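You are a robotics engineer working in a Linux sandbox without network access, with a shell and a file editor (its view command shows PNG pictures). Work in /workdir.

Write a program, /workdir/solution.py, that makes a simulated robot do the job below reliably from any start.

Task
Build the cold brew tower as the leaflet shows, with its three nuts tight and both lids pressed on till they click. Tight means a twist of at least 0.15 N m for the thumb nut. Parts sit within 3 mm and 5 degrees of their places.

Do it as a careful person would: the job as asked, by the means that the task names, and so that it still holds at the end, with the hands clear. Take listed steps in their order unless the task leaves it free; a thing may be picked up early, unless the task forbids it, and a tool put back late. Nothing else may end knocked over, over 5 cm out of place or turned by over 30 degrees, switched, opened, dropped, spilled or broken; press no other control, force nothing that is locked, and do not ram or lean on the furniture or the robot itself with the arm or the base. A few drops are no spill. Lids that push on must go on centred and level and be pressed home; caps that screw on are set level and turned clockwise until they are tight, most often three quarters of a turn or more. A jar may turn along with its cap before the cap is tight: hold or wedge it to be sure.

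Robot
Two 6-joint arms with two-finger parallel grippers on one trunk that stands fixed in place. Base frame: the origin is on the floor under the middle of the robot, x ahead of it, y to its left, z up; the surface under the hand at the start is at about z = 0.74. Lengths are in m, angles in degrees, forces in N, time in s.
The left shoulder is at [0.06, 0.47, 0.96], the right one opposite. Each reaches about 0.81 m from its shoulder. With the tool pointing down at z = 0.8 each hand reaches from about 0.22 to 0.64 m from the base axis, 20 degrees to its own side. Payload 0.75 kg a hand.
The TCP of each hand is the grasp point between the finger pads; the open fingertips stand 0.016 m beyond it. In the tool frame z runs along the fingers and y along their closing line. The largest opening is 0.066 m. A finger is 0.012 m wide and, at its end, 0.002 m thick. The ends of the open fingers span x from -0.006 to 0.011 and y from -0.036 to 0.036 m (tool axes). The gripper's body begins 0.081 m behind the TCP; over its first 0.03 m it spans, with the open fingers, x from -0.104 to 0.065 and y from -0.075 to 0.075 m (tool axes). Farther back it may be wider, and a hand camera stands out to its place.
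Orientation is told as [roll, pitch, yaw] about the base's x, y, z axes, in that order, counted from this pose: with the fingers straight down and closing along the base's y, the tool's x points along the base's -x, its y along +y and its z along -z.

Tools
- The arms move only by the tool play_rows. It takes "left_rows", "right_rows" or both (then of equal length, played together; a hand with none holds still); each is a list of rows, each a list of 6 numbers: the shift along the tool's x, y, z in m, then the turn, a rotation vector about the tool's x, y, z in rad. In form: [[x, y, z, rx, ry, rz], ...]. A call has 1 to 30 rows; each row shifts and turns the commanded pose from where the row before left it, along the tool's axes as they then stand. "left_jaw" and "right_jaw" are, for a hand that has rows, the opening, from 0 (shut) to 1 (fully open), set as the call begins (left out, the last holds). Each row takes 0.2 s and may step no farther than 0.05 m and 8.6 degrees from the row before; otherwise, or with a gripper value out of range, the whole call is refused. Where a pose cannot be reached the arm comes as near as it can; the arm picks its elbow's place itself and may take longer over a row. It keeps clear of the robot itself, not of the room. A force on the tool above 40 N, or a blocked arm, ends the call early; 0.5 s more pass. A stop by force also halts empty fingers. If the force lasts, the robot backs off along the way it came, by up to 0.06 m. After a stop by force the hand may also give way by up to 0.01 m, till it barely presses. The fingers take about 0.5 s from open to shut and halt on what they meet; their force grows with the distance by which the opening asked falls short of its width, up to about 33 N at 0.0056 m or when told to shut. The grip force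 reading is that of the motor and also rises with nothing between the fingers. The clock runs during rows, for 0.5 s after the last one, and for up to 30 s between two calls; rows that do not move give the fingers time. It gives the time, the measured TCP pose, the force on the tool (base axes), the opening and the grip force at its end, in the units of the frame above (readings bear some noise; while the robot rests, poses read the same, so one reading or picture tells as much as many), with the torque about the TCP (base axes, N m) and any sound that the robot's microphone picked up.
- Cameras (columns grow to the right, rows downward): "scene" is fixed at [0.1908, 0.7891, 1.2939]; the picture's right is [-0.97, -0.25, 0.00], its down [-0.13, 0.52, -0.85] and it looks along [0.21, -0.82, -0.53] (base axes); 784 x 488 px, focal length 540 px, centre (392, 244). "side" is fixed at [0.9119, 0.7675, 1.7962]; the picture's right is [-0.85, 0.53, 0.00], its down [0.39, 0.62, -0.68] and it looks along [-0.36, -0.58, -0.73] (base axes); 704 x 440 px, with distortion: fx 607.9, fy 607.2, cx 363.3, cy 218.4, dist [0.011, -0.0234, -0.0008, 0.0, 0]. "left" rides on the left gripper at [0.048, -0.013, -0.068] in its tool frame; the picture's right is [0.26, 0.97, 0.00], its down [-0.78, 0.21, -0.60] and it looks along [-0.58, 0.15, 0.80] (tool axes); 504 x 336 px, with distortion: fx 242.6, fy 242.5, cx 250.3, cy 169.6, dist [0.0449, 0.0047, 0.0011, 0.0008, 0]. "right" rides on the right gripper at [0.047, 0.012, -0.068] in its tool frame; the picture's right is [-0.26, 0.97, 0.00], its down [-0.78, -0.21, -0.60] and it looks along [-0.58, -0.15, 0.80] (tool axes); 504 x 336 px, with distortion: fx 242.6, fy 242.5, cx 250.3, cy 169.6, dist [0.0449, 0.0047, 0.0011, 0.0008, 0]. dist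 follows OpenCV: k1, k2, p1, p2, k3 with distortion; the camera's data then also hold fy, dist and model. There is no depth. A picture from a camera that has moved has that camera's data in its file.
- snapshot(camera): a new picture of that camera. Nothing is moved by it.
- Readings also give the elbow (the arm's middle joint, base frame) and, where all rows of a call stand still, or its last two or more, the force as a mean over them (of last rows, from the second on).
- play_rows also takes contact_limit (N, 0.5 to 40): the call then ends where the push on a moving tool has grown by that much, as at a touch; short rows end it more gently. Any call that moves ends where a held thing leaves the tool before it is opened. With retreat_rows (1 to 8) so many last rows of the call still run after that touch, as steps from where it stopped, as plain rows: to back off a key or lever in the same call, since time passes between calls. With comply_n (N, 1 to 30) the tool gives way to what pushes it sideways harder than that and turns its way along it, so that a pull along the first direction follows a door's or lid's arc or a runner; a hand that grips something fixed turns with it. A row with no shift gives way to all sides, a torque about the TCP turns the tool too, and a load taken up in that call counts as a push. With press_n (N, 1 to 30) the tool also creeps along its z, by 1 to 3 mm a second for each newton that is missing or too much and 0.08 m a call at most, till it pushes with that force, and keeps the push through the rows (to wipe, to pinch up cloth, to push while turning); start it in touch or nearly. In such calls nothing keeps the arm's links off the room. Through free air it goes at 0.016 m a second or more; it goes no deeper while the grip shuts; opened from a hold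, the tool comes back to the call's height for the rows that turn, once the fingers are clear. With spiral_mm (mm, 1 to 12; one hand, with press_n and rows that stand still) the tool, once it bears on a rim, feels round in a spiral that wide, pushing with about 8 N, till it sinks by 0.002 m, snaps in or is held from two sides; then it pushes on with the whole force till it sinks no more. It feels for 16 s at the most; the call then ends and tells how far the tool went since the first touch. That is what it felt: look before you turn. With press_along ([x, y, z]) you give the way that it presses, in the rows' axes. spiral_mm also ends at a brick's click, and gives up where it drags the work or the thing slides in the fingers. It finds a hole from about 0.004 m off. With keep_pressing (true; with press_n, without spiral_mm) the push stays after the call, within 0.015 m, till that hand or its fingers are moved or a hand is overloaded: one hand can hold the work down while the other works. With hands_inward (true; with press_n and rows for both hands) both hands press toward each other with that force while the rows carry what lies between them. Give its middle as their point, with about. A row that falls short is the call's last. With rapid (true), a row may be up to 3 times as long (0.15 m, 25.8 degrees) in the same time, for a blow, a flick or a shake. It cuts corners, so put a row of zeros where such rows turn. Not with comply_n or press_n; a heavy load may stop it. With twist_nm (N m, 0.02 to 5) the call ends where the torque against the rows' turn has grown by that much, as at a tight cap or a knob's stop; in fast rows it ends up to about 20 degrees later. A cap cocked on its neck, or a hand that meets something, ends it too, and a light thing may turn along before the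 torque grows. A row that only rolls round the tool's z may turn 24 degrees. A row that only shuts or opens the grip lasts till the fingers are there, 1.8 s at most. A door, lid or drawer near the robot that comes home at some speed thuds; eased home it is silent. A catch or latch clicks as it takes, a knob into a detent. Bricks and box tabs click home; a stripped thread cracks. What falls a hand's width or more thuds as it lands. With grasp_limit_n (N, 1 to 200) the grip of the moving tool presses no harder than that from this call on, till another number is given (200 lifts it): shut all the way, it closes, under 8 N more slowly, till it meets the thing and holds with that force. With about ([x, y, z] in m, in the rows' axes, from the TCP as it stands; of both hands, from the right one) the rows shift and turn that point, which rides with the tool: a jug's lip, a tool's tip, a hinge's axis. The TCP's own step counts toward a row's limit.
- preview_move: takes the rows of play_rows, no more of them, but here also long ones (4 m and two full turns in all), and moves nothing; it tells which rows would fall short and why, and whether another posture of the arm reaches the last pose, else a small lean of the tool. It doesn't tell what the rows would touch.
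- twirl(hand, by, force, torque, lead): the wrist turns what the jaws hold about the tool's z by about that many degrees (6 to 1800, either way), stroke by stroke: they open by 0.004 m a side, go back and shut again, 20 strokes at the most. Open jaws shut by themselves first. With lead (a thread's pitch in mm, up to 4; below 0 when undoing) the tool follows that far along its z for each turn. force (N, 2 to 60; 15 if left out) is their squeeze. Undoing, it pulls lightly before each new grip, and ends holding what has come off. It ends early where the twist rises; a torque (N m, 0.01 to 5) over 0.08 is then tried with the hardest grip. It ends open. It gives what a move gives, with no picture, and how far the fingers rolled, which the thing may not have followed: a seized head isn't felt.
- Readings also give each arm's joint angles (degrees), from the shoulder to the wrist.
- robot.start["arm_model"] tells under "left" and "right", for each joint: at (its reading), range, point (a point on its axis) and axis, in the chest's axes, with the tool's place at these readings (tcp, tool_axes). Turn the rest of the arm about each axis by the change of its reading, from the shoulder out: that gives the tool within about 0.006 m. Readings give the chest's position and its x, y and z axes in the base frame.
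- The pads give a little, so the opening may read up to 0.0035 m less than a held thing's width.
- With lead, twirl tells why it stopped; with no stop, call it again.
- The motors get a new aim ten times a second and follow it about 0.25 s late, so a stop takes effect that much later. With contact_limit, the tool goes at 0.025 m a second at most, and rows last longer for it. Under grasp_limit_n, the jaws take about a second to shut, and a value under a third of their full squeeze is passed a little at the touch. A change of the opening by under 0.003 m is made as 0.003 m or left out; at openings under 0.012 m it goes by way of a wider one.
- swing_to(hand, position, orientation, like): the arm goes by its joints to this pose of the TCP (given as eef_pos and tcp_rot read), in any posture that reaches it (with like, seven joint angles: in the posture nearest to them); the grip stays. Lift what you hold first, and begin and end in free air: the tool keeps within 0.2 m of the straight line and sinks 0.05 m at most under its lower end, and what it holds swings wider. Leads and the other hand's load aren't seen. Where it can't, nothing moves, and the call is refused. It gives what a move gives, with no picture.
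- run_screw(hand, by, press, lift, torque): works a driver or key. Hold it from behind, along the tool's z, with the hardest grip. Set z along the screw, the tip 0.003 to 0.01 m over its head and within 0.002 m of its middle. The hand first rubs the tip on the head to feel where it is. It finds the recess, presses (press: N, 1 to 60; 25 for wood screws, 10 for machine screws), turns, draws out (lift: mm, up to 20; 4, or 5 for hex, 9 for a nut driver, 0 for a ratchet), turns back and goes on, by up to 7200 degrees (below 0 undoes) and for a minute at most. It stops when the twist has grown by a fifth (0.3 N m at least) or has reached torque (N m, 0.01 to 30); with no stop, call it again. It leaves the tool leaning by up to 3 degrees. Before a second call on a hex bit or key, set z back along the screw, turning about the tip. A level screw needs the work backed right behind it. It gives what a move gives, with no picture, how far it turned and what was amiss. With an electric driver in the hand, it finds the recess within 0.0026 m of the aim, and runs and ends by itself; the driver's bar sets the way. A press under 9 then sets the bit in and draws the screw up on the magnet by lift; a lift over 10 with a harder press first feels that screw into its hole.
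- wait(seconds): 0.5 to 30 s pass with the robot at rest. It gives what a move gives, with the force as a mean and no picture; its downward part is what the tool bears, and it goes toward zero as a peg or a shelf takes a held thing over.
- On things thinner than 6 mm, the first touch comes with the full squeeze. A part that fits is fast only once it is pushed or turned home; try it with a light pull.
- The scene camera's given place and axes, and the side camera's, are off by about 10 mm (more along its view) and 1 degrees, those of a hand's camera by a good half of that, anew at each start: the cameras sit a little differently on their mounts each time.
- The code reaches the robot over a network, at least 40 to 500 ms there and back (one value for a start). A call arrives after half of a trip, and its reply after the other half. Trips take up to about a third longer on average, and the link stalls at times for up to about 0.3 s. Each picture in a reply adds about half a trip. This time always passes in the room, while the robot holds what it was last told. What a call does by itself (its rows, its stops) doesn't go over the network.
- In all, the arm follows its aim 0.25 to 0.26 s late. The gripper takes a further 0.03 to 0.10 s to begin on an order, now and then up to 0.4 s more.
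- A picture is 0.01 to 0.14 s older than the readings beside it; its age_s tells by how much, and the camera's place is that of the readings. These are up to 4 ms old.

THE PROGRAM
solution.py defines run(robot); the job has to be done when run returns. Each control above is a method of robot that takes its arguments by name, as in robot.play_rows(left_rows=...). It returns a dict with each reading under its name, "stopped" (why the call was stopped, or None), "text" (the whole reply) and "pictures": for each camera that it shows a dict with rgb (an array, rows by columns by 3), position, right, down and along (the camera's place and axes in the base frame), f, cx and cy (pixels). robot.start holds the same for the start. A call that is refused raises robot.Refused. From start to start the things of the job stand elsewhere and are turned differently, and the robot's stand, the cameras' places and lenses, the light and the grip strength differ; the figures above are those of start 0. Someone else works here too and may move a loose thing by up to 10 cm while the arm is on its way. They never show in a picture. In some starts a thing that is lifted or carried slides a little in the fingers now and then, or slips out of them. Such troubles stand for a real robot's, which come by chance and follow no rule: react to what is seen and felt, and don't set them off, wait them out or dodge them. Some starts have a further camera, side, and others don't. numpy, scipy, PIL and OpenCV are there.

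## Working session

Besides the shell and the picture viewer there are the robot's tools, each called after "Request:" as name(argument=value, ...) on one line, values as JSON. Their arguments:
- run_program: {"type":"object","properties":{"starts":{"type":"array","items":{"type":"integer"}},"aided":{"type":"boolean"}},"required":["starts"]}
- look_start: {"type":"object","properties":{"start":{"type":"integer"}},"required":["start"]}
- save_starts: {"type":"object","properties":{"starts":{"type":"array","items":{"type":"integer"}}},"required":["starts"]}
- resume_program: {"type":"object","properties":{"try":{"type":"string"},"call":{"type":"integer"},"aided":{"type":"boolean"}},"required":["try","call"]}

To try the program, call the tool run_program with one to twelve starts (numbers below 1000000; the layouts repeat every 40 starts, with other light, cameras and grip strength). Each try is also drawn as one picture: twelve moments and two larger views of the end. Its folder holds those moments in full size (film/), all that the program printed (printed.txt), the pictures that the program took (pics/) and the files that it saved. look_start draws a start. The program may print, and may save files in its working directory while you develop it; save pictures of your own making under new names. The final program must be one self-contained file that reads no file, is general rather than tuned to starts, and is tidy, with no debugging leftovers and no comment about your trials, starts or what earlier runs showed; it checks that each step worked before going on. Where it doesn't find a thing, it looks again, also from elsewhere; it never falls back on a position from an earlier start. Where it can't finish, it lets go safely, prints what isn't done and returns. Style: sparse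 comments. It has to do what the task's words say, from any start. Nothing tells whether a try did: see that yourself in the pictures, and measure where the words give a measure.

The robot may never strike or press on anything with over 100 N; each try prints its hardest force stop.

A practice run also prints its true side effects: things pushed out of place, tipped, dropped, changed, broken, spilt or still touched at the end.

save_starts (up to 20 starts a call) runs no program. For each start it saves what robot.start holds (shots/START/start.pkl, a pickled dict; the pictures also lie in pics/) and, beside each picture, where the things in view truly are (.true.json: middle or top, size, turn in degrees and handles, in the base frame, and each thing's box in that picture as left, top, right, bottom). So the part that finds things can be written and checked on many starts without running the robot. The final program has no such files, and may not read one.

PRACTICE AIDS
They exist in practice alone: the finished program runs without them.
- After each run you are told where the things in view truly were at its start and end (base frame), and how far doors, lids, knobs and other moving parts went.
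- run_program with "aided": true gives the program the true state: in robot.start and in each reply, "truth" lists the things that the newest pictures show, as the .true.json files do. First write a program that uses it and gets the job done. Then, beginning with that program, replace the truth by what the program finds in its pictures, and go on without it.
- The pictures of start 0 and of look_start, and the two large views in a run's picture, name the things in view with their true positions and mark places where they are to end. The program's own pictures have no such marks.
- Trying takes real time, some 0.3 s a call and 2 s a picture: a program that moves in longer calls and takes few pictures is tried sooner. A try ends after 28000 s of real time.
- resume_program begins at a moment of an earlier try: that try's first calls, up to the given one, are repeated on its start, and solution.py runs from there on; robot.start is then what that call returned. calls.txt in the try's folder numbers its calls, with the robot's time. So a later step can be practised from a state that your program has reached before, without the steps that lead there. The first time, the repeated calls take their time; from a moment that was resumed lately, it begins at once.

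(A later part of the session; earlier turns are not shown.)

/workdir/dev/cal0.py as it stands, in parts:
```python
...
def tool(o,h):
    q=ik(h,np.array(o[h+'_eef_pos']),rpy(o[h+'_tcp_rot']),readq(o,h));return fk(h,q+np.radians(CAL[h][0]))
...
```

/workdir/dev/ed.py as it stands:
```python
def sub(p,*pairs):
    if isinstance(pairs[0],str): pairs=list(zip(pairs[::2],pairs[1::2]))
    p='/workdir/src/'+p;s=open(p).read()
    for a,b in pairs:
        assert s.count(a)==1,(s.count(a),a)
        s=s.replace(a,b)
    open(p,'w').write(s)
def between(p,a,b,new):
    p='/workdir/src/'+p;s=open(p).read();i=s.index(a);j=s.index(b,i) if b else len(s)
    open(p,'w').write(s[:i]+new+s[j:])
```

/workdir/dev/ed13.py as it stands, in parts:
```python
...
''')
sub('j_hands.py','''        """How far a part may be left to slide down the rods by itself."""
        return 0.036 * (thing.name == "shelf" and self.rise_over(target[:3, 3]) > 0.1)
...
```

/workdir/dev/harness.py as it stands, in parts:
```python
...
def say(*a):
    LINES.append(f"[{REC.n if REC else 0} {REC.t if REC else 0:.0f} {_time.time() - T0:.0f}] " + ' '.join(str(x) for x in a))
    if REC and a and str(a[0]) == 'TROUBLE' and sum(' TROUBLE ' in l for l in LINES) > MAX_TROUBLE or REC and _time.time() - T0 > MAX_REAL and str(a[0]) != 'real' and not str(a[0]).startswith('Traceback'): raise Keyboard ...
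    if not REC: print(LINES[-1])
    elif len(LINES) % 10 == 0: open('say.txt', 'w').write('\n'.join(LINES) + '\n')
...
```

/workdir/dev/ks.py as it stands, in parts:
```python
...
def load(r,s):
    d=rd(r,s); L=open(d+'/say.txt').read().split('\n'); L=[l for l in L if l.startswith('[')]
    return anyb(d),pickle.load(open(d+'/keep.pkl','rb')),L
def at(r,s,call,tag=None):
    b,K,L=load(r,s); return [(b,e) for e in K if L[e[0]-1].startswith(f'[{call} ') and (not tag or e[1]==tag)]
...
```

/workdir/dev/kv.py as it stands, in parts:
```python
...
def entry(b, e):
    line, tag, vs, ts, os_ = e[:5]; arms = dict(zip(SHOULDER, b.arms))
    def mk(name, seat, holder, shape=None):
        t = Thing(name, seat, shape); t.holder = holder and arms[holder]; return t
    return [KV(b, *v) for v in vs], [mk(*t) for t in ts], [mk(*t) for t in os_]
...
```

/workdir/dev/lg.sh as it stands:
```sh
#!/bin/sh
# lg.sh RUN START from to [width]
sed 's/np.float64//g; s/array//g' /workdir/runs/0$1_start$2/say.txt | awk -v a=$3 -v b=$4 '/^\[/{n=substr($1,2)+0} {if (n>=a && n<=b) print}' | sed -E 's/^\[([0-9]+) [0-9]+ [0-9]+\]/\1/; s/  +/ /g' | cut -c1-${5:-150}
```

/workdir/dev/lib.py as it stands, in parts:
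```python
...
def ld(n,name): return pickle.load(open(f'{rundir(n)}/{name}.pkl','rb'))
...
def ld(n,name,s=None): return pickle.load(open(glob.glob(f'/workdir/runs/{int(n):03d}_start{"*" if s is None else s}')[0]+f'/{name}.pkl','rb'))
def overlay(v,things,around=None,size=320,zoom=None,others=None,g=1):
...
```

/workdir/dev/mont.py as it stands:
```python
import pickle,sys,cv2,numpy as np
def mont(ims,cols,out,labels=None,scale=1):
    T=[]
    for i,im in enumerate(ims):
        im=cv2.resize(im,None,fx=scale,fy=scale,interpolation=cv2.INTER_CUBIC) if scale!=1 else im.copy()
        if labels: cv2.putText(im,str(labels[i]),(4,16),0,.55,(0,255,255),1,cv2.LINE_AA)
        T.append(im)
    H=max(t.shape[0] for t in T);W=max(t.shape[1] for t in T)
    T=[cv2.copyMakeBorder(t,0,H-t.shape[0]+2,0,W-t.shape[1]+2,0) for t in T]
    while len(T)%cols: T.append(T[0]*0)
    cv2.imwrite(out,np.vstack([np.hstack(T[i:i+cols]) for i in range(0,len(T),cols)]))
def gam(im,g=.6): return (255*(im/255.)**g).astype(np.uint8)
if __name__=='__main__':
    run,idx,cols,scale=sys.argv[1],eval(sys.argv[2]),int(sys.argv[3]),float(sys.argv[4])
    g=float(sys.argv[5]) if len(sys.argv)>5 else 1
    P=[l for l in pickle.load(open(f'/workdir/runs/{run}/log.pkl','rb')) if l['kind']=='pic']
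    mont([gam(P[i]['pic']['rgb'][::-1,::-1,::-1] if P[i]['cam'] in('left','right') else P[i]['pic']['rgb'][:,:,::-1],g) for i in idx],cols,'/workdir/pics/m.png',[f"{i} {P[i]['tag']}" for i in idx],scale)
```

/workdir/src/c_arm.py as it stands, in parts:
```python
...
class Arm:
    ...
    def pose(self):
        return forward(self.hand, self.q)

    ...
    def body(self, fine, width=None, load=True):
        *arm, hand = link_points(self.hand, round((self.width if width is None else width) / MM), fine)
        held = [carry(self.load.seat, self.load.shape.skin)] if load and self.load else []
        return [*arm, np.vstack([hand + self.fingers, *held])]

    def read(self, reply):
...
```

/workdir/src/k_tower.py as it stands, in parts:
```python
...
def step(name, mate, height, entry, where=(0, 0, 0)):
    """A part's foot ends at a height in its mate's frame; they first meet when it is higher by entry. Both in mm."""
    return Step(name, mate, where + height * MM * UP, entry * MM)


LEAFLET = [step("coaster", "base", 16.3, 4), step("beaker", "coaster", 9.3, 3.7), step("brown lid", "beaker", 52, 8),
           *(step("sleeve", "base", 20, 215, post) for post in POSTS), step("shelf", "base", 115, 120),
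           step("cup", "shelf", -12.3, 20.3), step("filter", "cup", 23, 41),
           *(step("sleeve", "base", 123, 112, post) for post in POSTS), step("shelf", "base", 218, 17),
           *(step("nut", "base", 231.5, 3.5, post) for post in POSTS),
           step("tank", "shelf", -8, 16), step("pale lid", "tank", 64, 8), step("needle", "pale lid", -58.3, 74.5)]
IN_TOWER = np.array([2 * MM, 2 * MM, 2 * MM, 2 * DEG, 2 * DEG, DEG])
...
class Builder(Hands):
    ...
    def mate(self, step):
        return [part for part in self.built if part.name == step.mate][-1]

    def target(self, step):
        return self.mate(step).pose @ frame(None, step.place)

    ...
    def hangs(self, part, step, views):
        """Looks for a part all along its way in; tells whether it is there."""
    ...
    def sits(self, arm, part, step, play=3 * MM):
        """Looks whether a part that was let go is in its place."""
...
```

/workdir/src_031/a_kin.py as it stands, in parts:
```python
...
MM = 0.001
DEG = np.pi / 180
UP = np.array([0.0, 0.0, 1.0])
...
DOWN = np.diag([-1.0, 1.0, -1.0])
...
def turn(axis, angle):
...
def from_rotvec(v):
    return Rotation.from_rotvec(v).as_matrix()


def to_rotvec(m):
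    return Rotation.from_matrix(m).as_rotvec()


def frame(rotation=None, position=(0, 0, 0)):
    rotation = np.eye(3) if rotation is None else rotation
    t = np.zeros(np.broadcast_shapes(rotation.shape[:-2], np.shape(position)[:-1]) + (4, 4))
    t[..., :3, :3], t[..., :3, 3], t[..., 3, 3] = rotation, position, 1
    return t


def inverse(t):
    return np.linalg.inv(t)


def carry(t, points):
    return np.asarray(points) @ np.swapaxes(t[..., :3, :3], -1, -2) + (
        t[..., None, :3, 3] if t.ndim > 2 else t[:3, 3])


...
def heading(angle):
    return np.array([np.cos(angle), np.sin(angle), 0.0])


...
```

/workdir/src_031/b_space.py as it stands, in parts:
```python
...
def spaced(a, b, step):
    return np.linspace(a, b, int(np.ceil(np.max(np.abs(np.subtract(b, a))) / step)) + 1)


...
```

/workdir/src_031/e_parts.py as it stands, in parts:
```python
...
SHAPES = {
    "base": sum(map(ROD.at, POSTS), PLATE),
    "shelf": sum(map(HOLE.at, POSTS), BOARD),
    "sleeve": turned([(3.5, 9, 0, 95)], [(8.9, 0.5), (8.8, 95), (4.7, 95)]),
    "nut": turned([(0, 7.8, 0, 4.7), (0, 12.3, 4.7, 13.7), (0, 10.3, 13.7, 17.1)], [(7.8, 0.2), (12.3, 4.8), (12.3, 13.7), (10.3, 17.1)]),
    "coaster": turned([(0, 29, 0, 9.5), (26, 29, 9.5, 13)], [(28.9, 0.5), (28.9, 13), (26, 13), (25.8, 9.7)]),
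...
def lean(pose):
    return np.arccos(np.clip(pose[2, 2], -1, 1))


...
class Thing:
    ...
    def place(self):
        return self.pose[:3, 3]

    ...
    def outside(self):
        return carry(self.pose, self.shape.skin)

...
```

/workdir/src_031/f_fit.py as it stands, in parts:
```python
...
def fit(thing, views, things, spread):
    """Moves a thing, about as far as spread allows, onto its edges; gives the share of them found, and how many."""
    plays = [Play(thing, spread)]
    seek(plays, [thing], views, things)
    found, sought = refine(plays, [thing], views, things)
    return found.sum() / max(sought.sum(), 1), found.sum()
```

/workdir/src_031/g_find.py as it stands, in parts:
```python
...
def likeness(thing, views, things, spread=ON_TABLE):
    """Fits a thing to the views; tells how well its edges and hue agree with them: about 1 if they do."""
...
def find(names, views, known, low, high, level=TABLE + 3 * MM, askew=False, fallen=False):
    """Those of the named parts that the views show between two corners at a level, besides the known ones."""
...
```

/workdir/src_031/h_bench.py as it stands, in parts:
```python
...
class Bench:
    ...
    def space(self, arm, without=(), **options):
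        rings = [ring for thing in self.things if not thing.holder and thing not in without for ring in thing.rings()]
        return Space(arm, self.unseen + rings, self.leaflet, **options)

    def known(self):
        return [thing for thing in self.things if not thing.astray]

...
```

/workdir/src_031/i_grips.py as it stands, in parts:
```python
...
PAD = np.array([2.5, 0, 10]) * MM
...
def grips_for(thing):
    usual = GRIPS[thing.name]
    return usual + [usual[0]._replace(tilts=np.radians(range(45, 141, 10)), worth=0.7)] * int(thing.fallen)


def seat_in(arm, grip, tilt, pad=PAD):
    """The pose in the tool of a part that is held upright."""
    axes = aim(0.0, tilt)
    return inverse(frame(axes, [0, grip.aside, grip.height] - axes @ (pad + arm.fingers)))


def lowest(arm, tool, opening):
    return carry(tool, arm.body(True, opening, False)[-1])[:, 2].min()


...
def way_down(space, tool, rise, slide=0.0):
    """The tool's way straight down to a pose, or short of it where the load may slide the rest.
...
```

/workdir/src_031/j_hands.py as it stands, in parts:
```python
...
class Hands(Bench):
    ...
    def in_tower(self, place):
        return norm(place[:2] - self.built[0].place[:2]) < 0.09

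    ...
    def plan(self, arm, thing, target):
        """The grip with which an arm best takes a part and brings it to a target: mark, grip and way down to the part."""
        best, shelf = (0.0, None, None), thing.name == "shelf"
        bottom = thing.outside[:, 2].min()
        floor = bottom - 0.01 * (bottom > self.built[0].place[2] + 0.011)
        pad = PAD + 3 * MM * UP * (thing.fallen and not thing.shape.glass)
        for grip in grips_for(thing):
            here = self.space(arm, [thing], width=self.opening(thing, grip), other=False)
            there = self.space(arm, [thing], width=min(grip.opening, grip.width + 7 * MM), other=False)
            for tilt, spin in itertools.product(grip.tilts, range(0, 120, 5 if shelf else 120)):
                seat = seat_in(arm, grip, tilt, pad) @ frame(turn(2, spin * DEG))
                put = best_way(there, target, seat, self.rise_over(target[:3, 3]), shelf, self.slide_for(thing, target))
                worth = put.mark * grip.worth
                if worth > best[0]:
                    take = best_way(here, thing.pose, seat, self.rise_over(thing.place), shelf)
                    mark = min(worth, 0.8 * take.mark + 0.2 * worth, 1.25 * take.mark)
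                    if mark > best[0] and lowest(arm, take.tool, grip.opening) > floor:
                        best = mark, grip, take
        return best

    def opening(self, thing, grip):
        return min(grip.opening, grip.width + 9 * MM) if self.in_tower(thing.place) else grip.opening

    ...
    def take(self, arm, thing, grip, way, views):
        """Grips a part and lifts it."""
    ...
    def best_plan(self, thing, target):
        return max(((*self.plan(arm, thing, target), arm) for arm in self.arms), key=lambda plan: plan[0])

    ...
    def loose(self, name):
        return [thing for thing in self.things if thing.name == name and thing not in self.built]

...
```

```bash
cd /workdir/dev; cat > l7.py <<'E'
from lib import *
b,views,spots,truth=ld(31,'stock733',118)
for t in b.things: t.shape=SHAPES[t.name]
f=find(['filter'],views,b.known(),[.40,-.36],[.53,-.22],fallen=True)[0]
old=b.loose('filter')[0]; old.seat=f.seat; old.astray=False
print(carry(old.pose,.057*UP), old.outside[:,2].min())
arm=b.right
g=grips_for(old)[-1]
here=b.space(arm,[old],width=g.opening,other=False)
for tilt in np.radians([65,75,85]):
    seat=seat_in(arm,g,tilt,PAD+3*MM*UP)
    for T in old.pose@frame(turn(2,np.radians(range(0,360,3))))@inverse(seat):
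        w=way_down(here,T,.07)
        if w.mark>0: print(round(tilt/DEG),round(w.mark,2),round(T[2,1],2),round(lowest(arm,T,g.opening),4))
P=arm.body(True,.03,False)[-1]-arm.fingers
print(P[P[:,2]>.012]*1000)
E
OMP_NUM_THREADS=1 python3 l7.py 2>&1 | tail -50; sed -n 1,100p ../src/b_space.py
```

```text
[0 0 6] guesses [(np.float64(0.92), 'filter', [465.0, -304.0, 757.0], 102, -86), (np.float64(0.53), 'filter', [467.0, -298.0, 754.0], 102, 83), (np.float64(0.46), 'filter', [459.0, -289.0, 773.0], 0, 0), (np.float64(0.43), 'filter', [464.0, -312.0, 760.0], 98, 74)]
[ 0.47 -0.33  0.75] 0.7444584705980153
65 0.11 0.2 0.7433
65 0.46 0.25 0.7425
75 0.28 0.2 0.7437
75 0.84 0.25 0.7429
85 0.51 0.2 0.7442
85 1.09 0.25 0.7434
[[ -2.    15.    16.  ]
 [  3.25  15.    16.  ]
 [  8.5   15.    16.  ]
 [ -2.    17.    16.  ]
 [  3.25  17.    16.  ]
 [  8.5   17.    16.  ]
 [ -2.   -15.    16.  ]
 [  3.25 -15.    16.  ]
 [  8.5  -15.    16.  ]
 [ -2.   -17.    16.  ]
 [  3.25 -17.    16.  ]
 [  8.5  -17.    16.  ]]


# ---------------------------------------------------------------- clearance

# Cross-sections (z, x from, x to, y from, y to) in mm, in the axes that the right tool has with the joints beyond at zero.
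FINGER = [(16, -2, 8.5, 0, 2), (0, -8, 13, 0, 10), (-20, -17, 20, 1, 19), (-40, -25, 27, 2, 25),
          (-55, -30, 29, 3, 28), (-81, -21, 20, 3, 28)]
PALM = [[(-79, -32, 27, -75, 75), (-100, -32, 27, -75, 75), (-109, -30, 20, -75, 75)],
        [(-106, -40, 14, -17, 17), (-126, -40, 14, -17, 17), (-132, -40, 19, -19, 19)],
        [(-68, 55, 59, 4, 24), (-79, 44, 66, 4, 24), (-91, 48, 54, 4, 24)],
        [(-79, 20, 50, 8, 20), (-88, 20, 50, 8, 20)],
        [(-98, -110, -104, -23, 23), (-116, -121, -56, -23, 23), (-123, -123, -56, -23, 23), (-139, -92, -78, -23, 23)],
        [(-113, -70, -38, -16, 16), (-134, -70, -38, -16, 16)]]
WRIST = [(-131, -36, 13, -16, 16), (-141, -36, 13, -29, 29), (-168, -36, 13, -29, 29), (-213, -13, 13, -29, 29)]
CUFF = [(-186, -19, 19, -25, 25), (-245, -21, 21, -25, 25), (-268, -33, 33, -33, 33)]
BEAM = [(-268, -22, 22, -48, 48), (-325, -22, 22, -48, 48), (-360, -20, 20, -20, 20), (-420, -20, 20, -20, 20),
        (-460, -28, 28, -52, 52), (-525, -28, 28, -52, 52)]
CHAIN = np.tri(4, 6, 2)
LEVER = np.array([0.75, 0.75, 0.55, 0.2, 0.22, 0.12])
PARKED = {"left": np.radians([12, -22, 105, 0, 85, 0]), "right": np.radians([-12, -22, 105, 0, 85, 0])}
FULLY_OPEN, UPPER_RADIUS, ROOMY, FAR = 0.066, 0.05, 0.022, 0.06


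def pieces(hand, width):
    half = width / MM / 2
    fingers = [[(z, x0, x1, side * (half + y0), side * (half + y1)) for z, x0, x1, y0, y1 in FINGER] for side in (1, -1)]
    mirror = np.array([1, 1, 1, 1, 1] if hand == "right" else [1, 1, 1, -1, -1])
    return [np.array(piece) * mirror * MM for piece in fingers + PALM]


def spaced(a, b, step):
    return np.linspace(a, b, int(np.ceil(np.max(np.abs(np.subtract(b, a))) / step)) + 1)


def skin(sections, step):
    points = []
    levels = np.vstack([spaced(a, b, step)[1:] for a, b in zip(sections, sections[1:])])
    for i, (z, x0, x1, y0, y1) in enumerate([sections[0], *levels]):
        x, y = np.meshgrid(spaced(x0, x1, step), spaced(y0, y1, step))
        outside = np.ones(x.shape, bool)
        outside[1:-1, 1:-1] = i in (0, len(levels))
        points.append(np.column_stack([x[outside], y[outside], np.full(outside.sum(), z)]))
    return np.vstack(points)


@functools.cache
def link_points(hand, width_mm, fine):
    """Points on the forearm, its rolling end, the wrist and the hand."""
    links = [skin(np.array(piece) * MM, step * MM if fine else 0.02) for piece, step in ((BEAM, 13), (CUFF, 9), (WRIST, 6))]
    return links + [np.vstack([skin(piece, 0.006 if fine else 0.02) for piece in pieces(hand, width_mm * MM)])]


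@functools.cache
def hand_planes(hand, width_mm):
    return [ConvexHull(skin(piece, 1.0)).equations for piece in pieces(hand, width_mm * MM)]


def posed(hand, q, body):
    return [carry(link, points) for link, points in zip(forward(hand, q * CHAIN), body)]


def gap_to_rings(points, rings):
    """Distance from points to upright rings, each (x, y, inner radius, outer radius, low, high)."""
    x, y, z = np.moveaxis(points.astype(np.float32), -1, 0)[..., None]
    cx, cy, inner, outer, low, high = np.asarray(rings, np.float32).reshape(-1, 6).T
    r = np.sqrt((x - cx) ** 2 + (y - cy) ** 2)
    aside, over = np.maximum(r - outer, inner - r), np.maximum(z - high, low - z)
    return np.where(np.minimum(aside, over) > 0, np.sqrt(aside**2 + over**2), np.maximum(aside, over)).min(-1, initial=1)


def gap_to_segment(points, a, b):
    t = np.clip((points - a) @ (b - a) / ((b - a) @ (b - a)), 0, 1)
    return norm(points - a - t[..., None] * (b - a))


class Space:
    """What one arm has to keep clear of, as things stand now."""

    def __init__(self, arm, rings, leaflet, width=None, load=True, other=True):
        self.hand, self.snags, self.leaflet, partner = arm.hand, arm.snags, leaflet, arm.partner
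        self.rings = np.array([[*SHOULDER[h][:2], 0, 0.085, 0, 0.99] for h in SHOULDER] + list(rings))
        self.bodies = {fine: arm.body(fine, width, load) for fine in (True, False)}
        self.offset, self.bare = arm.offset, arm.body(False, width, False)
        self.other, self.other_as_read = (other and cKDTree(np.vstack(
            [points for q in (partner.q, *partner.ahead) for points in posed(partner.hand, q - offset, partner.body(True, None, load))]))
            for offset, load in ((0, True), (partner.offset, False)))
        self.other_upper = links(partner.hand, partner.q)[1][[0, 2]]

    def gap(self, points, reach):
        """The least distance from the points to anything, if it is within reach."""
        x, y, z = points.T
        centre, normal = self.leaflet
        behind = np.maximum((centre - points) @ normal, np.maximum(z - 1.01, np.abs(y - centre[1]) - 0.24))
        gap = min(reach, z.min() - TABLE + 0.006, behind.min(), np.maximum(x - 0.19, z - 0.84).min(),
                  gap_to_segment(points, *self.other_upper).min() - UPPER_RADIUS)
        low, high = points.min(0), points.max(0)
        beside = norm(self.rings[:, :2] - np.clip(self.rings[:, :2], low[:2], high[:2])) - self.rings[:, 3]
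        near = self.rings[np.maximum(beside, low[2] - self.rings[:, 5]) < max(gap, 0)]
        if len(near):
            gap = min(gap, gap_to_rings(points[z < near[:, 5].max() + FAR], near).min())
```

```bash
cd /workdir/dev; cat ed.py; python3 - <<'E'
from ed import *
sub('j_hands.py','floor = bottom - 0.01 * (bottom > self.built[0].place[2] + 0.011)','floor = bottom - (0.01 if bottom > self.built[0].place[2] + 0.011 else 2 * MM * thing.fallen)')
sub('j_hands.py','lowest(arm, take.tool, grip.opening) > floor','lowest(arm, take.tool, self.opening(thing, grip)) > floor')
sub('j_hands.py','return min(grip.opening, grip.width + 9 * MM) if self.in_tower(thing.place) else grip.opening','return min(grip.opening, grip.width + (9 if self.in_tower(thing.place) else 12 if thing.fallen else 30) * MM)')
E
./lg.sh 31 162 1590 1700 190
```

```text
def sub(p,*pairs):
    if isinstance(pairs[0],str): pairs=list(zip(pairs[::2],pairs[1::2]))
    p='/workdir/src/'+p;s=open(p).read()
    for a,b in pairs:
        assert s.count(a)==1,(s.count(a),a)
        s=s.replace(a,b)
    open(p,'w').write(s)
def between(p,a,b,new):
    p='/workdir/src/'+p;s=open(p).read();i=s.index(a);j=s.index(b,i) if b else len(s)
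    open(p,'w').write(s[:i]+new+s[j:])
1590 viewpoints 89 doubt 0.069 best 0.064
1597 in hand 1 [1.14] 1.13 [673. 272. 364.] pad [-0.04 0.02 -0.03] foot [-0.12 -0.09 -0.04] [ 0.08 -0.14 0.23] 57.7 arms [ 1.6 2.51 -0.97]
1597 gauge 771/1308 302/425 686/1129 [0.47 0.69 0.62] tower [-0.98 -1.65 -1.15] [ 0.09 0.02 -0.54] local [0.05 0.06 0.24] foot [-0.16 -0.1 -0.07]
1597 off [ 0.06 1.75 28.9 ] 0.1 1.35
1605 probed [ 0.15 0.13 19.26] [ -0.3 -0.19 -12.75] [1. 1.1 0.3]
1612 in hand 1 [1.17] 1.15 [667. 350. 224.] pad [ 0. -0.02 0.03] foot [ 0.04 -0.09 0.03] [-0.19 -0.03 -0.22] 57.7 arms [ 1.05 2.11 -1.05]
1612 gauge 731/1239 284/429 649/1051 [0.41 0.64 0.71] tower [-0.02 0.14 0.18] [0.07 0.01 0.22] local [0. 0.03 0.11] foot [ 0.03 -0.02 0.01]
1612 in? [ 0.31 -15.09 0.36]
1613 lower -2 [ 0.38 -0.47 1.67] [ 4.1 6.1 -0.2]
1620 tower 0.7 [0.69 0.72] [482. 352.] [0.5 0.62 0.2 ] [-0. 0.09 -0.12] 0.19 arms [-0.36 0.37 0.52]
1620 CHECK tank 0.37 [2.56 0.25 0.13] [ 3.22 -1.82]
1625 tower 0.71 [0.69 0.72 0.72 0.73] [481. 352. 344. 437.] [0.1 0.18 0.15] [-0.01 0.06 0.01] 0.25 arms [-0.42 0.46 0.23]
1625 CHECK tank 0.39 [-0.31 -3.35 -1.93] [ 1.09 -1.55]
1625 hangs 0.51 [-0.78 -1.48 11.76] 2.829892814612145
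1625 TROUBLE Trouble("the tank isn't in its place")
1632 tower 0.82 [0.77 0.88] [1007. 958.] [ 0.09 0.6 -0.01] [-0.06 -0.06 0.01] 0.21 arms [-0.55 1.29 0.68]
1632 tower 0.82 [0.77 0.88] [1007. 958.] [ 0.02 -0.01 0.01] [-0.04 -0.04 -0.03] 0.2 arms [-0.54 1.29 0.69]
1632 tower 0.82 [0.76 0.88] [1007. 958.] [ 0.02 -0.01 0. ] [-0.03 -0.02 0.03] 0.21 arms [-0.54 1.28 0.7 ]
1636 tower 0.66 [0.6 0.7] [378. 459.] [ 0.35 -0.24 -0.06] [ 0.02 -0.03 0.33] 0.18 arms [ 0.2 -0.19 0.34]
1636 CHECK tank 0.47 [-0.78 1.29 -0.8 ] [-1.6 1.7]
1640 tower 0.69 [0.6 0.7 0.69 0.78] [377. 459. 435. 410.] [ 0.17 0. -0. ] [-0.02 -0.03 -0.04] 0.19 arms [ 0.33 -0.28 0.38]
1640 CHECK tank 0.45 [ 0.37 1.98 -0.21] [-2.48 1.51]
1640 hangs 0.58 [ 0.72 0.45 10.17] 5.307304216023768
1656 guesses [((0.3), 'tank', [345.0, -181.0, 777.0], 0, 0), ((0.26), 'tank', [257.0, -183.0, 779.0], 0, 0), ((0.24), 'tank', [336.0, -185.0, 773.0], 91, -173), ((0.24), 'tank', [268.0, -163
1656 stock 0.16 doubt ['tank'] wanted ['tank'] found []
1674 guesses [((0.31), 'tank', [352.0, -178.0, 780.0], 0, 0), ((0.29), 'tank', [279.0, 249.0, 778.0], 0, 0), ((0.26), 'tank', [353.0, -234.0, 779.0], 0, 0), ((0.24), 'tank', [351.0, -297.0, 
1674 stock 0.25 doubt ['tank'] wanted ['tank'] found []
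```

```bash
cd /workdir/dev; OMP_NUM_THREADS=1 python3 ks.py 31:162:1612:gauge 31:162:1625:check 31:162:1640:check:01 zoom=200 size=300 cols=5; ./lg.sh 31 162 1545 1590 200
```

```text
1559 tower 0.85 [0.84 0.86] [946. 953.] [ 0.43 0.51 -0.18] [ 0. -0.07 -1.11] 0.18 arms [-0.19 1.26 1.15]
1559 tower 0.85 [0.84 0.87] [945. 952.] [ 0.01 0. -0.09] [ 0. -0.04 0.01] 0.17 arms [-0.2 1.26 1.08]
1559 tower 0.85 [0.84 0.86] [946. 953.] [ 0.01 0. -0.05] [ 0. -0.03 -0.01] 0.16 arms [-0.19 1.27 1.03]
1563 tower 0.78 [0.74 0.8 ] [226. 481.] [-0.28 0.01 -0.03] [-0.03 0.04 0.43] 0.19 arms [0.53 0.42 1.03]
1563 CHECK nut 0.97 [ 0.72 -0.65 -0.42] [-0.57 0.11]
1563 CHECKPOINT 16
1563 ===== tank
1573 inspect tank 1.41 [ 0.1 0.06 -1.4 ] [ 448.45 -505.92 738.88]
1573 plan tank right 1.34 (0.0, 20, 0.054, ([ 1., 32., 98., -14., 66., 147.]))
1578 last look 0.52 232.0 1.18 [ 0.51 -0. -0.26]
1582 reach [-0.16 -0.26 0.39] [ 0.9 -0.3 1.4]
1583 grip 57.7 [-0.85 -0.05 -0.89]
1585 in hand 1 [1.14] 1.17 [673.] pad [1.12 1.49 0.76] foot [1.27 1.93 0.79] [ 0.21 0.44 -0.14] 57.7 arms [0. 0. 0.]
1585 bring 1.35 [[55.0, 26.0, 55.0, -1.0, 78.0, 3.0], [55.0, 25.0, 66.0, -1.0, 69.0, 3.0]]
1588 in hand 1 [1.22] 1.24 [673.] pad [0.07 0.07 0.09] foot [0.22 0.06 0.1 ] [-0.11 0.12 0.04] 57.7 arms [0. 0. 0.]
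1590 viewpoints 89 doubt 0.069 best 0.064
```

View /workdir/pics/m.png

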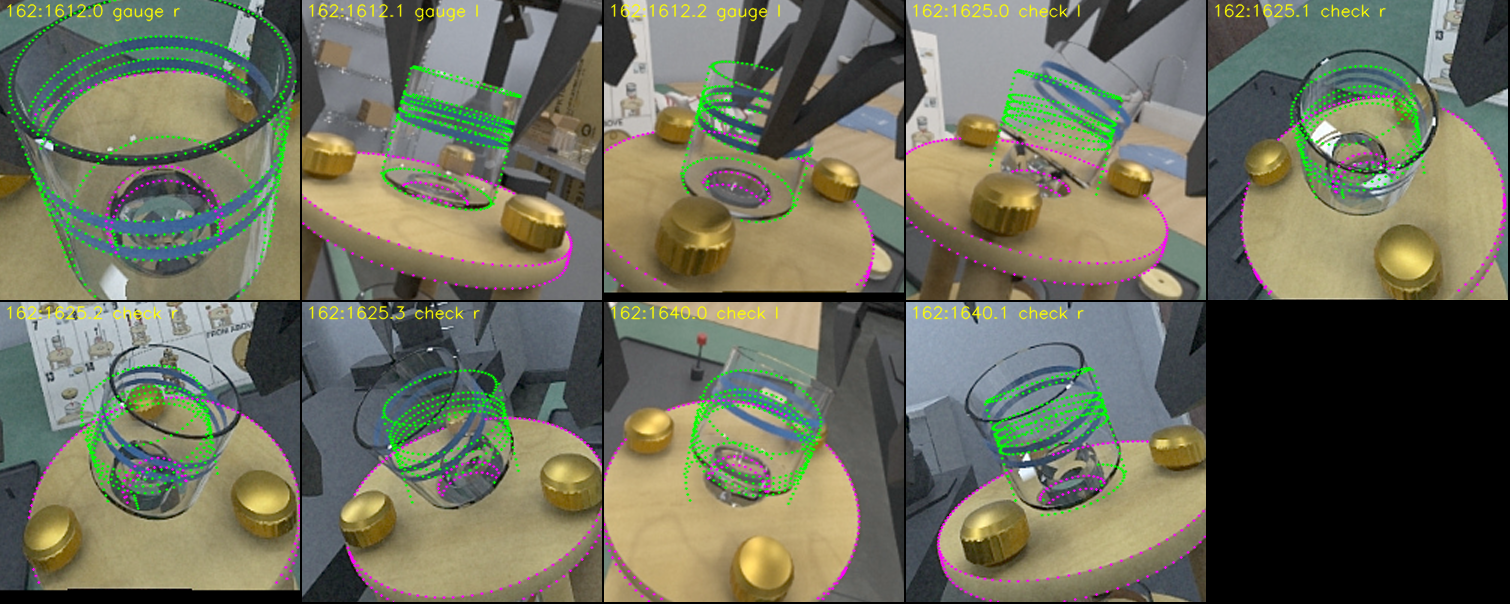

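```bash
cd /workdir/dev; cat > l8.py <<'E'
from lib import *
C=ld(31,'calls',162)
b=ld(31,'cp_16',162)
arm=b.right
ref=None
for n,name,kw,o in C:
    if 1603<=n<=1617 and name!='snapshot':
        arm.read(o); P=arm.pose
        if n==1605: ref=P
        d=(inverse(ref)@P) if ref is not None else np.eye(4)
        print(n,name,{k:(len(v) if isinstance(v,list) else v) for k,v in kw.items()},round(o['time'],1),'pad',carry(P,PAD)*1000,'tool',carry(d,PAD)*1000-PAD*1000,np.degrees(to_rotvec(d[:3,:3])),round(arm.width*1000,1),arm.force,o.get('heard'))
E
OMP_NUM_THREADS=1 python3 l8.py
```

```text
1603 play_rows {'right_rows': 2} 3559.1 pad [ 377.16  -20.04 1019.82] tool [0. 0. 0.] [0. 0. 0.] 57.7 [ 1.7  2.  -1.8] None
1604 play_rows {'right_rows': 5} 3560.9 pad [ 376.15  -20.55 1010.4 ] tool [0. 0. 0.] [0. 0. 0.] 57.7 [3.9 4.1 0. ] None
1605 play_rows {'right_rows': 4} 3562.6 pad [ 376.68  -20.4  1003.81] tool [ 0. -0.  0.] [-0.  0. -0.] 57.7 [1.  1.1 0.3] None
1606 wait {'seconds': 0.8} 3564.3 pad [ 376.77  -20.61 1003.4 ] tool [ 0.25 -0.2   0.35] [0.01 0.07 0.01] 57.7 [-0.1  1.   1.2] None
1608 play_rows {'left_rows': 5} 3566.9 pad [ 376.61  -21.04 1002.79] tool [ 0.87 -0.34  0.77] [0.02 0.17 0.01] 57.7 [0.3 0.4 0.4] None
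1609 play_rows {'left_rows': 12} 3570.2 pad [ 376.87  -21.09 1002.18] tool [ 0.96 -0.58  1.39] [0.04 0.23 0.02] 57.7 [-1.   0.1  0.9] None
1610 play_rows {'left_rows': 7} 3572.5 pad [ 376.86  -21.25 1001.75] tool [ 1.23 -0.67  1.74] [0.03 0.28 0.03] 57.7 [-0.1  0.3  0.8] None
1613 play_rows {'right_rows': 3} 3575.9 pad [ 377.48  -20.88 1000.92] tool [ 0.89 -0.94  2.75] [-0.04 -0.02  0.08] 57.7 [ 4.1  6.1 -0.2] None
1614 play_rows {'right_rows': 1, 'right_jaw': 1.0, 'grasp_limit_n': 200.0} 3577.4 pad [ 376.8   -21.15 1000.81] tool [ 1.52 -0.57  2.64] [-0.13  0.12  0.14] 65.5 [ 0.3 -0.5  0.2] None
1615 play_rows {'right_rows': 4} 3579.1 pad [ 376.26  -21.9  1013.23] tool [-1.89 -0.54 -9.34] [-0.2   0.03  0.51] 65.5 [-0.3  0.4 -3.3] None
1616 play_rows {'right_rows': 6} 3581.1 pad [ 376.17  -22.62 1040.36] tool [-10.61  -0.78 -35.03] [-0.1  -0.06  0.53] 65.5 [-4.3 -5.6 -3.5] None
1617 play_rows {'left_rows': 5} 3583.3 pad [ 376.38  -22.41 1040.54] tool [-10.95  -0.82 -35.1 ] [-0.1  -0.09  0.53] 65.5 [-4.1 -5.3 -2. ] None
```

```bash
cd /workdir/dev; python3 - <<'E'
from ed import *
between('k_tower.py','    def hangs(self','    def sits(self','''    def hangs(self, part, step, views):
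        """Looks for a part all along its way in, and leaning on its mate's rim; tells whether it is there."""
        poses, guesses = [frame(None, height * UP) for height in spaced(0.006, step.entry + 0.006, 0.009)], []
        for slant, side in itertools.product(np.radians([10, 19]), np.radians(range(0, 360, 40))) if step.mate != "base" else ():
            poses.append(frame(from_rotvec(slant * heading(side)), slant * part.shape.radius * UP))
        for pose in poses:
            part.seat = self.target(step) @ pose
            guesses.append((likeness(part, views, self.things, IN_TOWER * [1, 1, 2, 1.5, 1.5, 1]), part.seat))
        score, seat = max(guesses, key=lambda guess: guess[0])
        part.seat = seat if score > 0.7 else self.target(step)
        say('hangs', round(score, 2), (seat[:3, 3] - self.target(step)[:3, 3]) * 1000, np.degrees(lean(seat)), np.sort([g[0] for g in guesses])[::-1][:8])  #D
        return score > 0.7

''')
E
cat > l9.py <<'E'
from ks import *
for call in (1625,1640):
    (b0,e),=at(31,162,call,'check')
    b=ld(31,'cp_16',162)
    for t in b.things: t.shape=SHAPES[t.name]
    V,T,O=entry(b,e)
    tank=b.loose('tank')[0]
    # take over the tower as it was then
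    sh=b.mate(LEAFLET[16]); d=T[1].seat@inverse(sh.seat)
    for p in b.built: p.seat=d@p.seat
    t=time.time(); print(b.hangs(tank,LEAFLET[16],V),time.time()-t)
    ims=[overlay(v,[tank],tank,size=300,zoom=200,others=b.things) for v in V]
    if call==1625: mont(ims,4,'/workdir/pics/m.png',['']*4)
    m,g,w,a=b.best_plan(tank,b.target(LEAFLET[16])); print(m,a.hand,lean(w.tool@frame(DOWN))/DEG,w.tool[2,1])
E
OMP_NUM_THREADS=1 python3 l9.py
```

```text
[0 0 6] hangs 1.01 [ 2.22  7.26 13.75] 24.757841438860346 [1.01 0.64 0.57 0.56 0.55 0.47 0.46 0.45]
True 6.255920171737671
1.3251180622279466 right 44.748634673825386 0.016641554654973897
[0 0 13] hangs 1.16 [ 3.    7.45 14.05] 25.40605988578161 [1.16 0.81 0.71 0.67 0.63 0.59 0.58 0.57]
True 6.171122074127197
1.3304705372003314 right 45.40603780815337 0.0008296951638923852
```

View /workdir/pics/m.png

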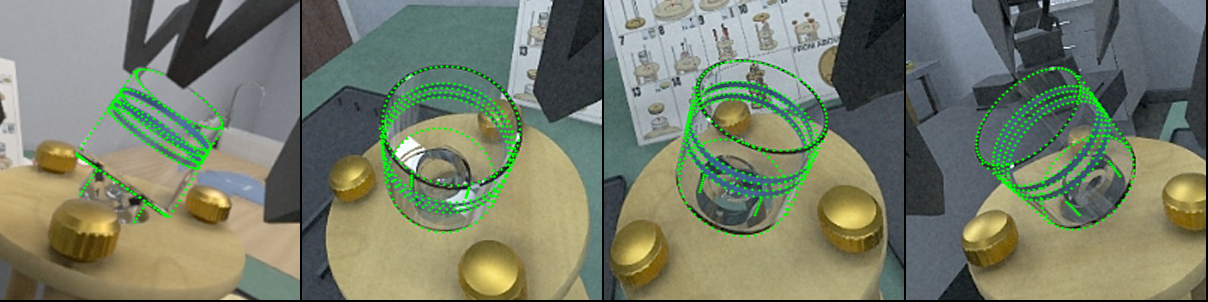

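```bash
cd /workdir/dev; python3 - <<'E'
from ed import *
between('k_tower.py','    def hangs(self','    def sits(self','''    def hangs(self, part, step, views):
        """Looks for a part all along its way in, and leaning on its mate's rim; tells whether it is there."""
        poses, guesses = [frame(None, height * UP) for height in spaced(0.006, step.entry + 0.006, 0.009)], []
        for slant, side in itertools.product(np.radians([8, 16, 24]), np.radians(range(0, 360, 40))) if step.mate != "base" else ():
            poses.append(frame(from_rotvec(slant * heading(side)), slant * part.shape.radius * UP))
        for pose in poses:
            part.seat = self.target(step) @ pose
            fit(part, views, self.things, 1.8 * IN_TOWER)
            guesses.append((likeness(part, views, self.things, 0.7 * IN_TOWER), part.seat))
        score, seat = max(guesses, key=lambda guess: guess[0])
        part.seat = seat if score > 0.72 else self.target(step)
        say('hangs', round(score, 2), (seat[:3, 3] - self.target(step)[:3, 3]) * 1000, np.degrees(lean(seat)), np.sort([g[0] for g in guesses])[::-1][:8])  #D
        return score > 0.72

''')
E
cat > l10.py <<'E'
from ks import *
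for call in (1625,1640):
    (b0,e),=at(31,162,call,'check')
    b=ld(31,'cp_16',162)
    for t in b.things: t.shape=SHAPES[t.name]
    V,T,O=entry(b,e)
    tank=b.loose('tank')[0]
    sh=b.mate(LEAFLET[16]); d=T[1].seat@inverse(sh.seat)
    for p in b.built: p.seat=d@p.seat
    t=time.time(); print(b.hangs(tank,LEAFLET[16],V),time.time()-t)
# absent parts: use the check of the step before
for s in (162,117,160):
  bb,K,L=load(31,s)
  for idx,prev in ((16,'nut'),(7,'shelf'),(1,'coaster'),(2,'beaker'),(8,'cup')):
    b=ld(31,f'cp_{idx}',s)
    for t in b.things: t.shape=SHAPES[t.name]
    es=[e for e in K if e[1]=='check' and e[3][0][0]==prev and int(L[e[0]-1][1:].split()[0])<=b.call_no]
    V,T,O=entry(b,es[-1]); p=b.loose(LEAFLET[idx].name)[0]
    print(s,p.name,len(V),b.hangs(p,LEAFLET[idx],V))
E
OMP_NUM_THREADS=1 python3 l10.py 2>&1 | cut -c1-150
```

```text
[0 0 18] hangs 1.14 [ 2.89  8.32 14.2 ] 25.466557928801524 [1.14 1.09 1.09 1.08 0.65 0.62 0.6  0.58]
True 17.658820152282715
[0 0 36] hangs 1.17 [ 3.04  7.67 14.13] 25.580722332238942 [1.17 1.16 1.14 1.14 0.7  0.7  0.62 0.62]
True 18.612640619277954
[0 0 46] hangs 0.27 [ 6.27  1.83 16.75] 19.00527556762568 [0.27 0.25 0.24 0.24 0.22 0.22 0.21 0.21]
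162 tank 2 False
[0 0 52] hangs 0.47 [-2.87 -0.91 -5.38] 12.23115950026302 [0.47 0.43 0.41 0.29 0.28 0.25 0.22 0.21]
162 cup 2 False
[0 0 58] hangs 0.56 [-4.55  7.01  7.42] 25.567517996613187 [0.56 0.54 0.53 0.53 0.49 0.45 0.44 0.44]
162 beaker 2 False
[0 0 63] hangs 0.49 [-0.06 -2.75  0.75] 8.245039175651247 [0.49 0.44 0.35 0.32 0.3  0.28 0.28 0.27]
162 brown lid 2 False
[0 0 66] hangs 0.73 [-1.16  1.73 37.17] 4.482124305771232 [0.73 0.71 0.43 0.42 0.4  0.4  0.39 0.38]
162 filter 2 True
[0 0 75] hangs 0.29 [0.17 6.68 5.62] 10.366079817381653 [0.29 0.28 0.28 0.28 0.28 0.28 0.28 0.27]
117 tank 2 False
[0 0 81] hangs 0.64 [-4.11 -3.82 -4.9 ] 20.80359895955499 [0.64 0.61 0.58 0.51 0.5  0.48 0.47 0.46]
117 cup 2 False
[0 0 88] hangs 0.58 [11.82  4.37  3.99] 16.496719770058796 [0.58 0.53 0.52 0.52 0.51 0.5  0.5  0.5 ]
117 beaker 2 False
[0 0 92] hangs 0.23 [0.85 0.07 3.6 ] 3.9833865521504546 [0.23 0.22 0.22 0.22 0.22 0.22 0.22 0.22]
117 brown lid 2 False
[0 0 96] hangs 0.73 [-4.07 -5.33 37.16] 5.405319279166652 [0.73 0.71 0.49 0.48 0.42 0.41 0.41 0.39]
117 filter 2 True
[0 0 104] hangs 0.34 [-3.24 -2.4   6.72] 22.164876719953455 [0.34 0.33 0.31 0.3  0.3  0.29 0.29 0.28]
160 tank 2 False
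[0 0 108] hangs 0.54 [-1.73  1.28  5.33] 1.281559314220346 [0.54 0.48 0.48 0.48 0.47 0.46 0.44 0.43]
160 cup 2 False
[0 0 115] hangs 0.54 [5.92 3.24 2.58] 15.641108900943147 [0.54 0.52 0.52 0.51 0.49 0.47 0.46 0.46]
160 beaker 2 False
[0 0 119] hangs 0.23 [-2.42 -0.14  4.11] 1.7366363189045564 [0.23 0.23 0.22 0.22 0.22 0.2  0.19 0.19]
160 brown lid 2 False
[0 0 123] hangs 0.49 [-1.23  2.4  -5.57] 1.0286049944397992 [0.49 0.46 0.45 0.45 0.44 0.36 0.35 0.35]
160 filter 2 False
```

```bash
cd /workdir; sed -i 's/score > 0.72/score > 0.82/g' src/k_tower.py; ls runs/031_start116 | head -50; for s in runs/031_start*; do echo $s; grep -E "CHECK (coaster|beaker|brown)|\] press" $s/say.txt | head -5 | sed -E 's/^\[([0-9]+) [0-9]+ [0-9]+\]/\1/; s/  +/ /g' | tr '\n' '|'; echo; done
```

```text
calls.pkl
calls.txt
cp_0.pkl
cp_1.pkl
cp_10.pkl
cp_11.pkl
cp_12.pkl
cp_13.pkl
cp_14.pkl
cp_15.pkl
cp_16.pkl
cp_17.pkl
cp_18.pkl
cp_2.pkl
cp_3.pkl
cp_4.pkl
cp_5.pkl
cp_6.pkl
cp_7.pkl
cp_8.pkl
cp_9.pkl
film
film.png
keep.pkl
pics
printed.txt
say.txt
solution.py
stock116.pkl
runs/031_start115
195 CHECK coaster 0.88 [ 0.48 -0.79 -0.57] [-0.13 0.07]|255 CHECK beaker 0.79 [-0.29 -0.33 -0.13] [0.93 0.95]|318 CHECK brown lid 0.84 [-2.55 -0.2 1.95] [-0.79 1.07]|318 press right 0.44 13|
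runs/031_start116
209 CHECK coaster 0.78 [ 0.57 -0.98 -1.45] [-0.62 1.47]|274 CHECK beaker 0.9 [ 2.46 -0.11 -0.9 ] [ 0.17 -0.4 ]|333 CHECK brown lid 1.04 [ 0.8 2.79 -0.15] [-0.79 -0.06]|333 press right 0.45 13|1676 press right 1.29 0|
runs/031_start117
189 CHECK coaster 0.85 [ 0.3 0.54 -0.6 ] [-0.16 0.1 ]|254 CHECK beaker 0.92 [ 1.48 1.12 -0.49] [ 1.15 -0.54]|373 CHECK brown lid 1.09 [1.17 1.48 0.23] [-0.41 0.02]|373 press right 0.44 11|1608 press right 1.3 0|
runs/031_start118
240 CHECK coaster 0.78 [ 0.4 -0.29 -0.51] [-0.08 -0.15]|299 CHECK beaker 0.8 [ 0.36 1.42 -0.21] [0.36 0.49]|362 CHECK brown lid 1.18 [0.02 0.52 0.26] [-0.55 0.49]|362 press right 0.41 11|
runs/031_start146
194 CHECK coaster 0.77 [-0.18 0.58 -1.34] [-0.86 1.51]|309 CHECK beaker 0.76 [ 1.66 1.01 -0.57] [-0. 0.72]|383 CHECK brown lid 0.95 [-0.6 1.58 0.2 ] [-0.86 0.37]|383 press right 0.49 13|1571 press right 1.3 0|
runs/031_start160
203 CHECK coaster 0.76 [ 0.81 0.47 -1.4 ] [-0.24 1.66]|264 CHECK beaker 0.82 [ 0.82 -0.06 -0.06] [-0.56 -1.05]|325 CHECK brown lid 1.05 [ 0.46 -1.42 0.14] [-0.16 0.17]|325 press left 0.63 45|1627 press right 1.27 11|
runs/031_start162
190 CHECK coaster 0.96 [ 0.07 0.67 -0.38] [-0.3 0.13]|282 CHECK beaker 0.95 [ 1.22 0.35 -0.26] [0.36 1.37]|374 CHECK brown lid 1.23 [0.41 1.88 0.09] [-0.4 0.47]|374 press left 0.67 45|
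runs/031_start164
201 CHECK coaster 0.83 [ 0.58 0.12 -1.3 ] [-1.09 0.87]|303 CHECK beaker 0.83 [ 0.41 0.68 -0.69] [-0.08 -0.49]|359 CHECK brown lid 1.15 [0.14 0.8 0.22] [0.58 1.25]|359 press left 0.57 45|1773 press right 1.26 9|
runs/031_start165
219 CHECK coaster 0.75 [ 0.62 -0.73 -1.46] [-0.66 1.49]|275 CHECK beaker 0.81 [2.06 1.01 0.14] [-0.32 -0.87]|392 CHECK brown lid 1.15 [ 0.93 -1.02 -0.73] [-0.15 -0.48]|392 press right 0.59 45|1807 press right 1.29 0|
runs/031_start168
186 CHECK coaster 0.92 [ 0.18 0.78 -0.52] [-0.2 0. ]|242 CHECK beaker 0.89 [ 2.05 0.68 -0.11] [0.49 1.17]|344 CHECK brown lid 1.18 [ 0.11 -0.28 0.05] [-0.88 -0.87]|344 press left 0.42 13|1523 press left 1.27 0|
runs/031_start170
185 CHECK coaster 0.9 [ 0.1 -0.84 -0.47] [-0.14 -0.07]|266 CHECK beaker 0.79 [ 0.32 0.54 -0.42] [0.25 0.25]|393 CHECK brown lid 1.12 [1.28 1.26 0.41] [-0.68 0.35]|393 press right 0.39 13|
runs/031_start171
192 CHECK coaster 0.78 [ 0.54 -0.61 -1.35] [-0.35 1.64]|304 CHECK beaker 0.79 [ 0.57 0.27 -0.46] [0.3 0.64]|369 CHECK brown lid 1.07 [0.71 0.65 0.22] [-0.37 -0.09]|369 press right 0.7 45|1561 press right 1.25 0|
```

```bash
cd /workdir; for s in 116 117 146 160 164 165 168; do echo == $s; awk '/===== beaker/{p=1} /===== brown/{p=0} p' runs/031_start$s/say.txt | grep -E "\] (plan|probed|in\?|lower|CHECK|off)" | sed 's/np.float64//g; s/array//g' | sed -E 's/^\[([0-9]+) [0-9]+ [0-9]+\]/\1/; s/  +/ /g' | cut -c1-110; done
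```

```text
== 116
218 plan beaker right 1.28 (0.0, 75, 0.046, ([ 29., 44., 118., 46., -62., -13.]))
252 off [ 1.46 -0.07 17.01] 0.6 1.27
256 probed [-0.26 0.22 8.42] [ 1.31 0.04 -3.96] [-2. -1. 3.8]
264 in? [ 2.35 -3.8 0.6 ]
265 lower -2 [ 2.08 -0.51 1.97] [ 2.5 1.7 -3.4]
274 CHECK beaker 0.9 [ 2.46 -0.11 -0.9 ] [ 0.17 -0.4 ]
274 CHECKPOINT 2
== 117
197 plan beaker right 1.27 (0.0, 75, 0.046, ([ 34., 58., 78., -73., 86., 136.]))
228 off [ 0.89 -0.25 18.41] 0.4 1.27
235 probed [-1.76 -2.13 5.71] [ 0.98 -0.02 -3.89] [-1.8 -1.3 2.5]
241 in? [ 1.05 -2.84 0.27]
242 lower -2 [ 1.98 -0.4 0.96] [-0.5 -2.4 1.6]
254 CHECK beaker 0.92 [ 1.48 1.12 -0.49] [ 1.15 -0.54]
254 CHECKPOINT 2
== 146
201 plan beaker right 1.29 (0.0, 75, 0.046, ([ 30., 47., 108., 50., -57., -20.]))
236 off [ 0.84 0.33 17.92] 0.7 1.31
243 probed [-0.54 -0.24 7.33] [ 0.01 0.58 -2.99] [-2.3 -2.1 2.3]
252 in? [ 2.4 -0.8 0.76]
262 off [-0.59 0. 16.44] 0.4 1.31
265 probed [-0.27 0.22 8.29] [ 0.71 0.67 -3.53] [-1.5 -2.2 3.2]
274 in? [ 4.34 -1.37 0.69]
284 off [-2.33 -1.19 13.89] 0.4 1.31
291 probed [0.17 0.95 9.95] [ 0.18 -1.07 -3.47] [-2.3 -2.6 4. ]
300 in? [ 1.23 -1.67 0.69]
301 lower -2 [2.23 0.7 1.29] [-3. -2.4 3.5]
309 CHECK beaker 0.76 [ 1.66 1.01 -0.57] [-0. 0.72]
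309 CHECKPOINT 2
== 160
211 plan beaker right 1.27 (0.0, 75, 0.046, ([ 34., 45., 116., 32., -58., -10.]))
238 off [ 1.73 1.86 18.17] 1.0 1.29
245 probed [0.1 0.7 7.06] [ 0.03 0.59 -3.24] [-1.1 -1. 1.8]
251 in? [ 2.93 -3.42 1.23]
252 lower -2 [ 0.63 -0.26 1.53] [ 2.8 2.6 -3.4]
264 CHECK beaker 0.82 [ 0.82 -0.06 -0.06] [-0.56 -1.05]
264 CHECKPOINT 2
== 164
208 plan beaker right 1.2 (0.0, 75, 0.046, ([ 25., 55., 90., 35., -44., -20.]))
240 off [ 0.47 3.78 17.15] 0.4 1.22
246 probed [ 0.23 -0.24 7. ] [ 0.29 1.66 -4.03] [-1.5 -3. 3.4]
252 in? [ 4.27 -4.25 0.18]
260 off [-0.09 -1.44 11.81] 0.8 1.26
266 probed [ 0.28 -0.15 7.1 ] [ 2.03 0.58 -3.5 ] [-1.2 -2.3 2.2]
272 in? [ 4.45 -4.1 0.37]
280 off [ 1.52 -1.1 11.8 ] 0.7 1.27
286 probed [0.06 0.22 8.48] [ 0.4 0.23 -3.48] [-0.2 -2.8 2.5]
292 in? [ 2.72 -3.71 0.28]
293 lower -2 [-0.14 0.63 1.57] [0.8 0.9 1.8]
303 CHECK beaker 0.83 [ 0.41 0.68 -0.69] [-0.08 -0.49]
303 CHECKPOINT 2
== 165
225 plan beaker right 1.3 (0.0, 75, 0.046, ([ 20., 44., 118., 2., -58., -1.]))
255 off [-2. 3.39 18.95] 0.5 1.3
257 probed [-0.33 0.32 7.69] [ 0.97 1.06 -3.57] [-2.3 -1.4 3.9]
263 in? [ 0.17 -1.87 0.65]
264 lower -2 [2.55 0.77 1.67] [-2.6 -3. 3.6]
275 CHECK beaker 0.81 [2.06 1.01 0.14] [-0.32 -0.87]
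275 CHECKPOINT 2
== 168
192 plan beaker right 1.25 (0.0, 75, 0.046, ([ 49., 59., 76., 75., -55., -45.]))
223 off [ 2.04 1.93 16.8 ] 0.5 1.25
226 probed [ 0.28 -0.2 7.03] [ 1.41 -0.03 -3.68] [-3. -3.9 3.4]
232 in? [ 2.5 -3.51 0.68]
233 lower -2 [1.32 0.32 0.97] [ 3.5 3.9 -4.1]
242 CHECK beaker 0.89 [ 2.05 0.68 -0.11] [0.49 1.17]
242 CHECKPOINT 2
```

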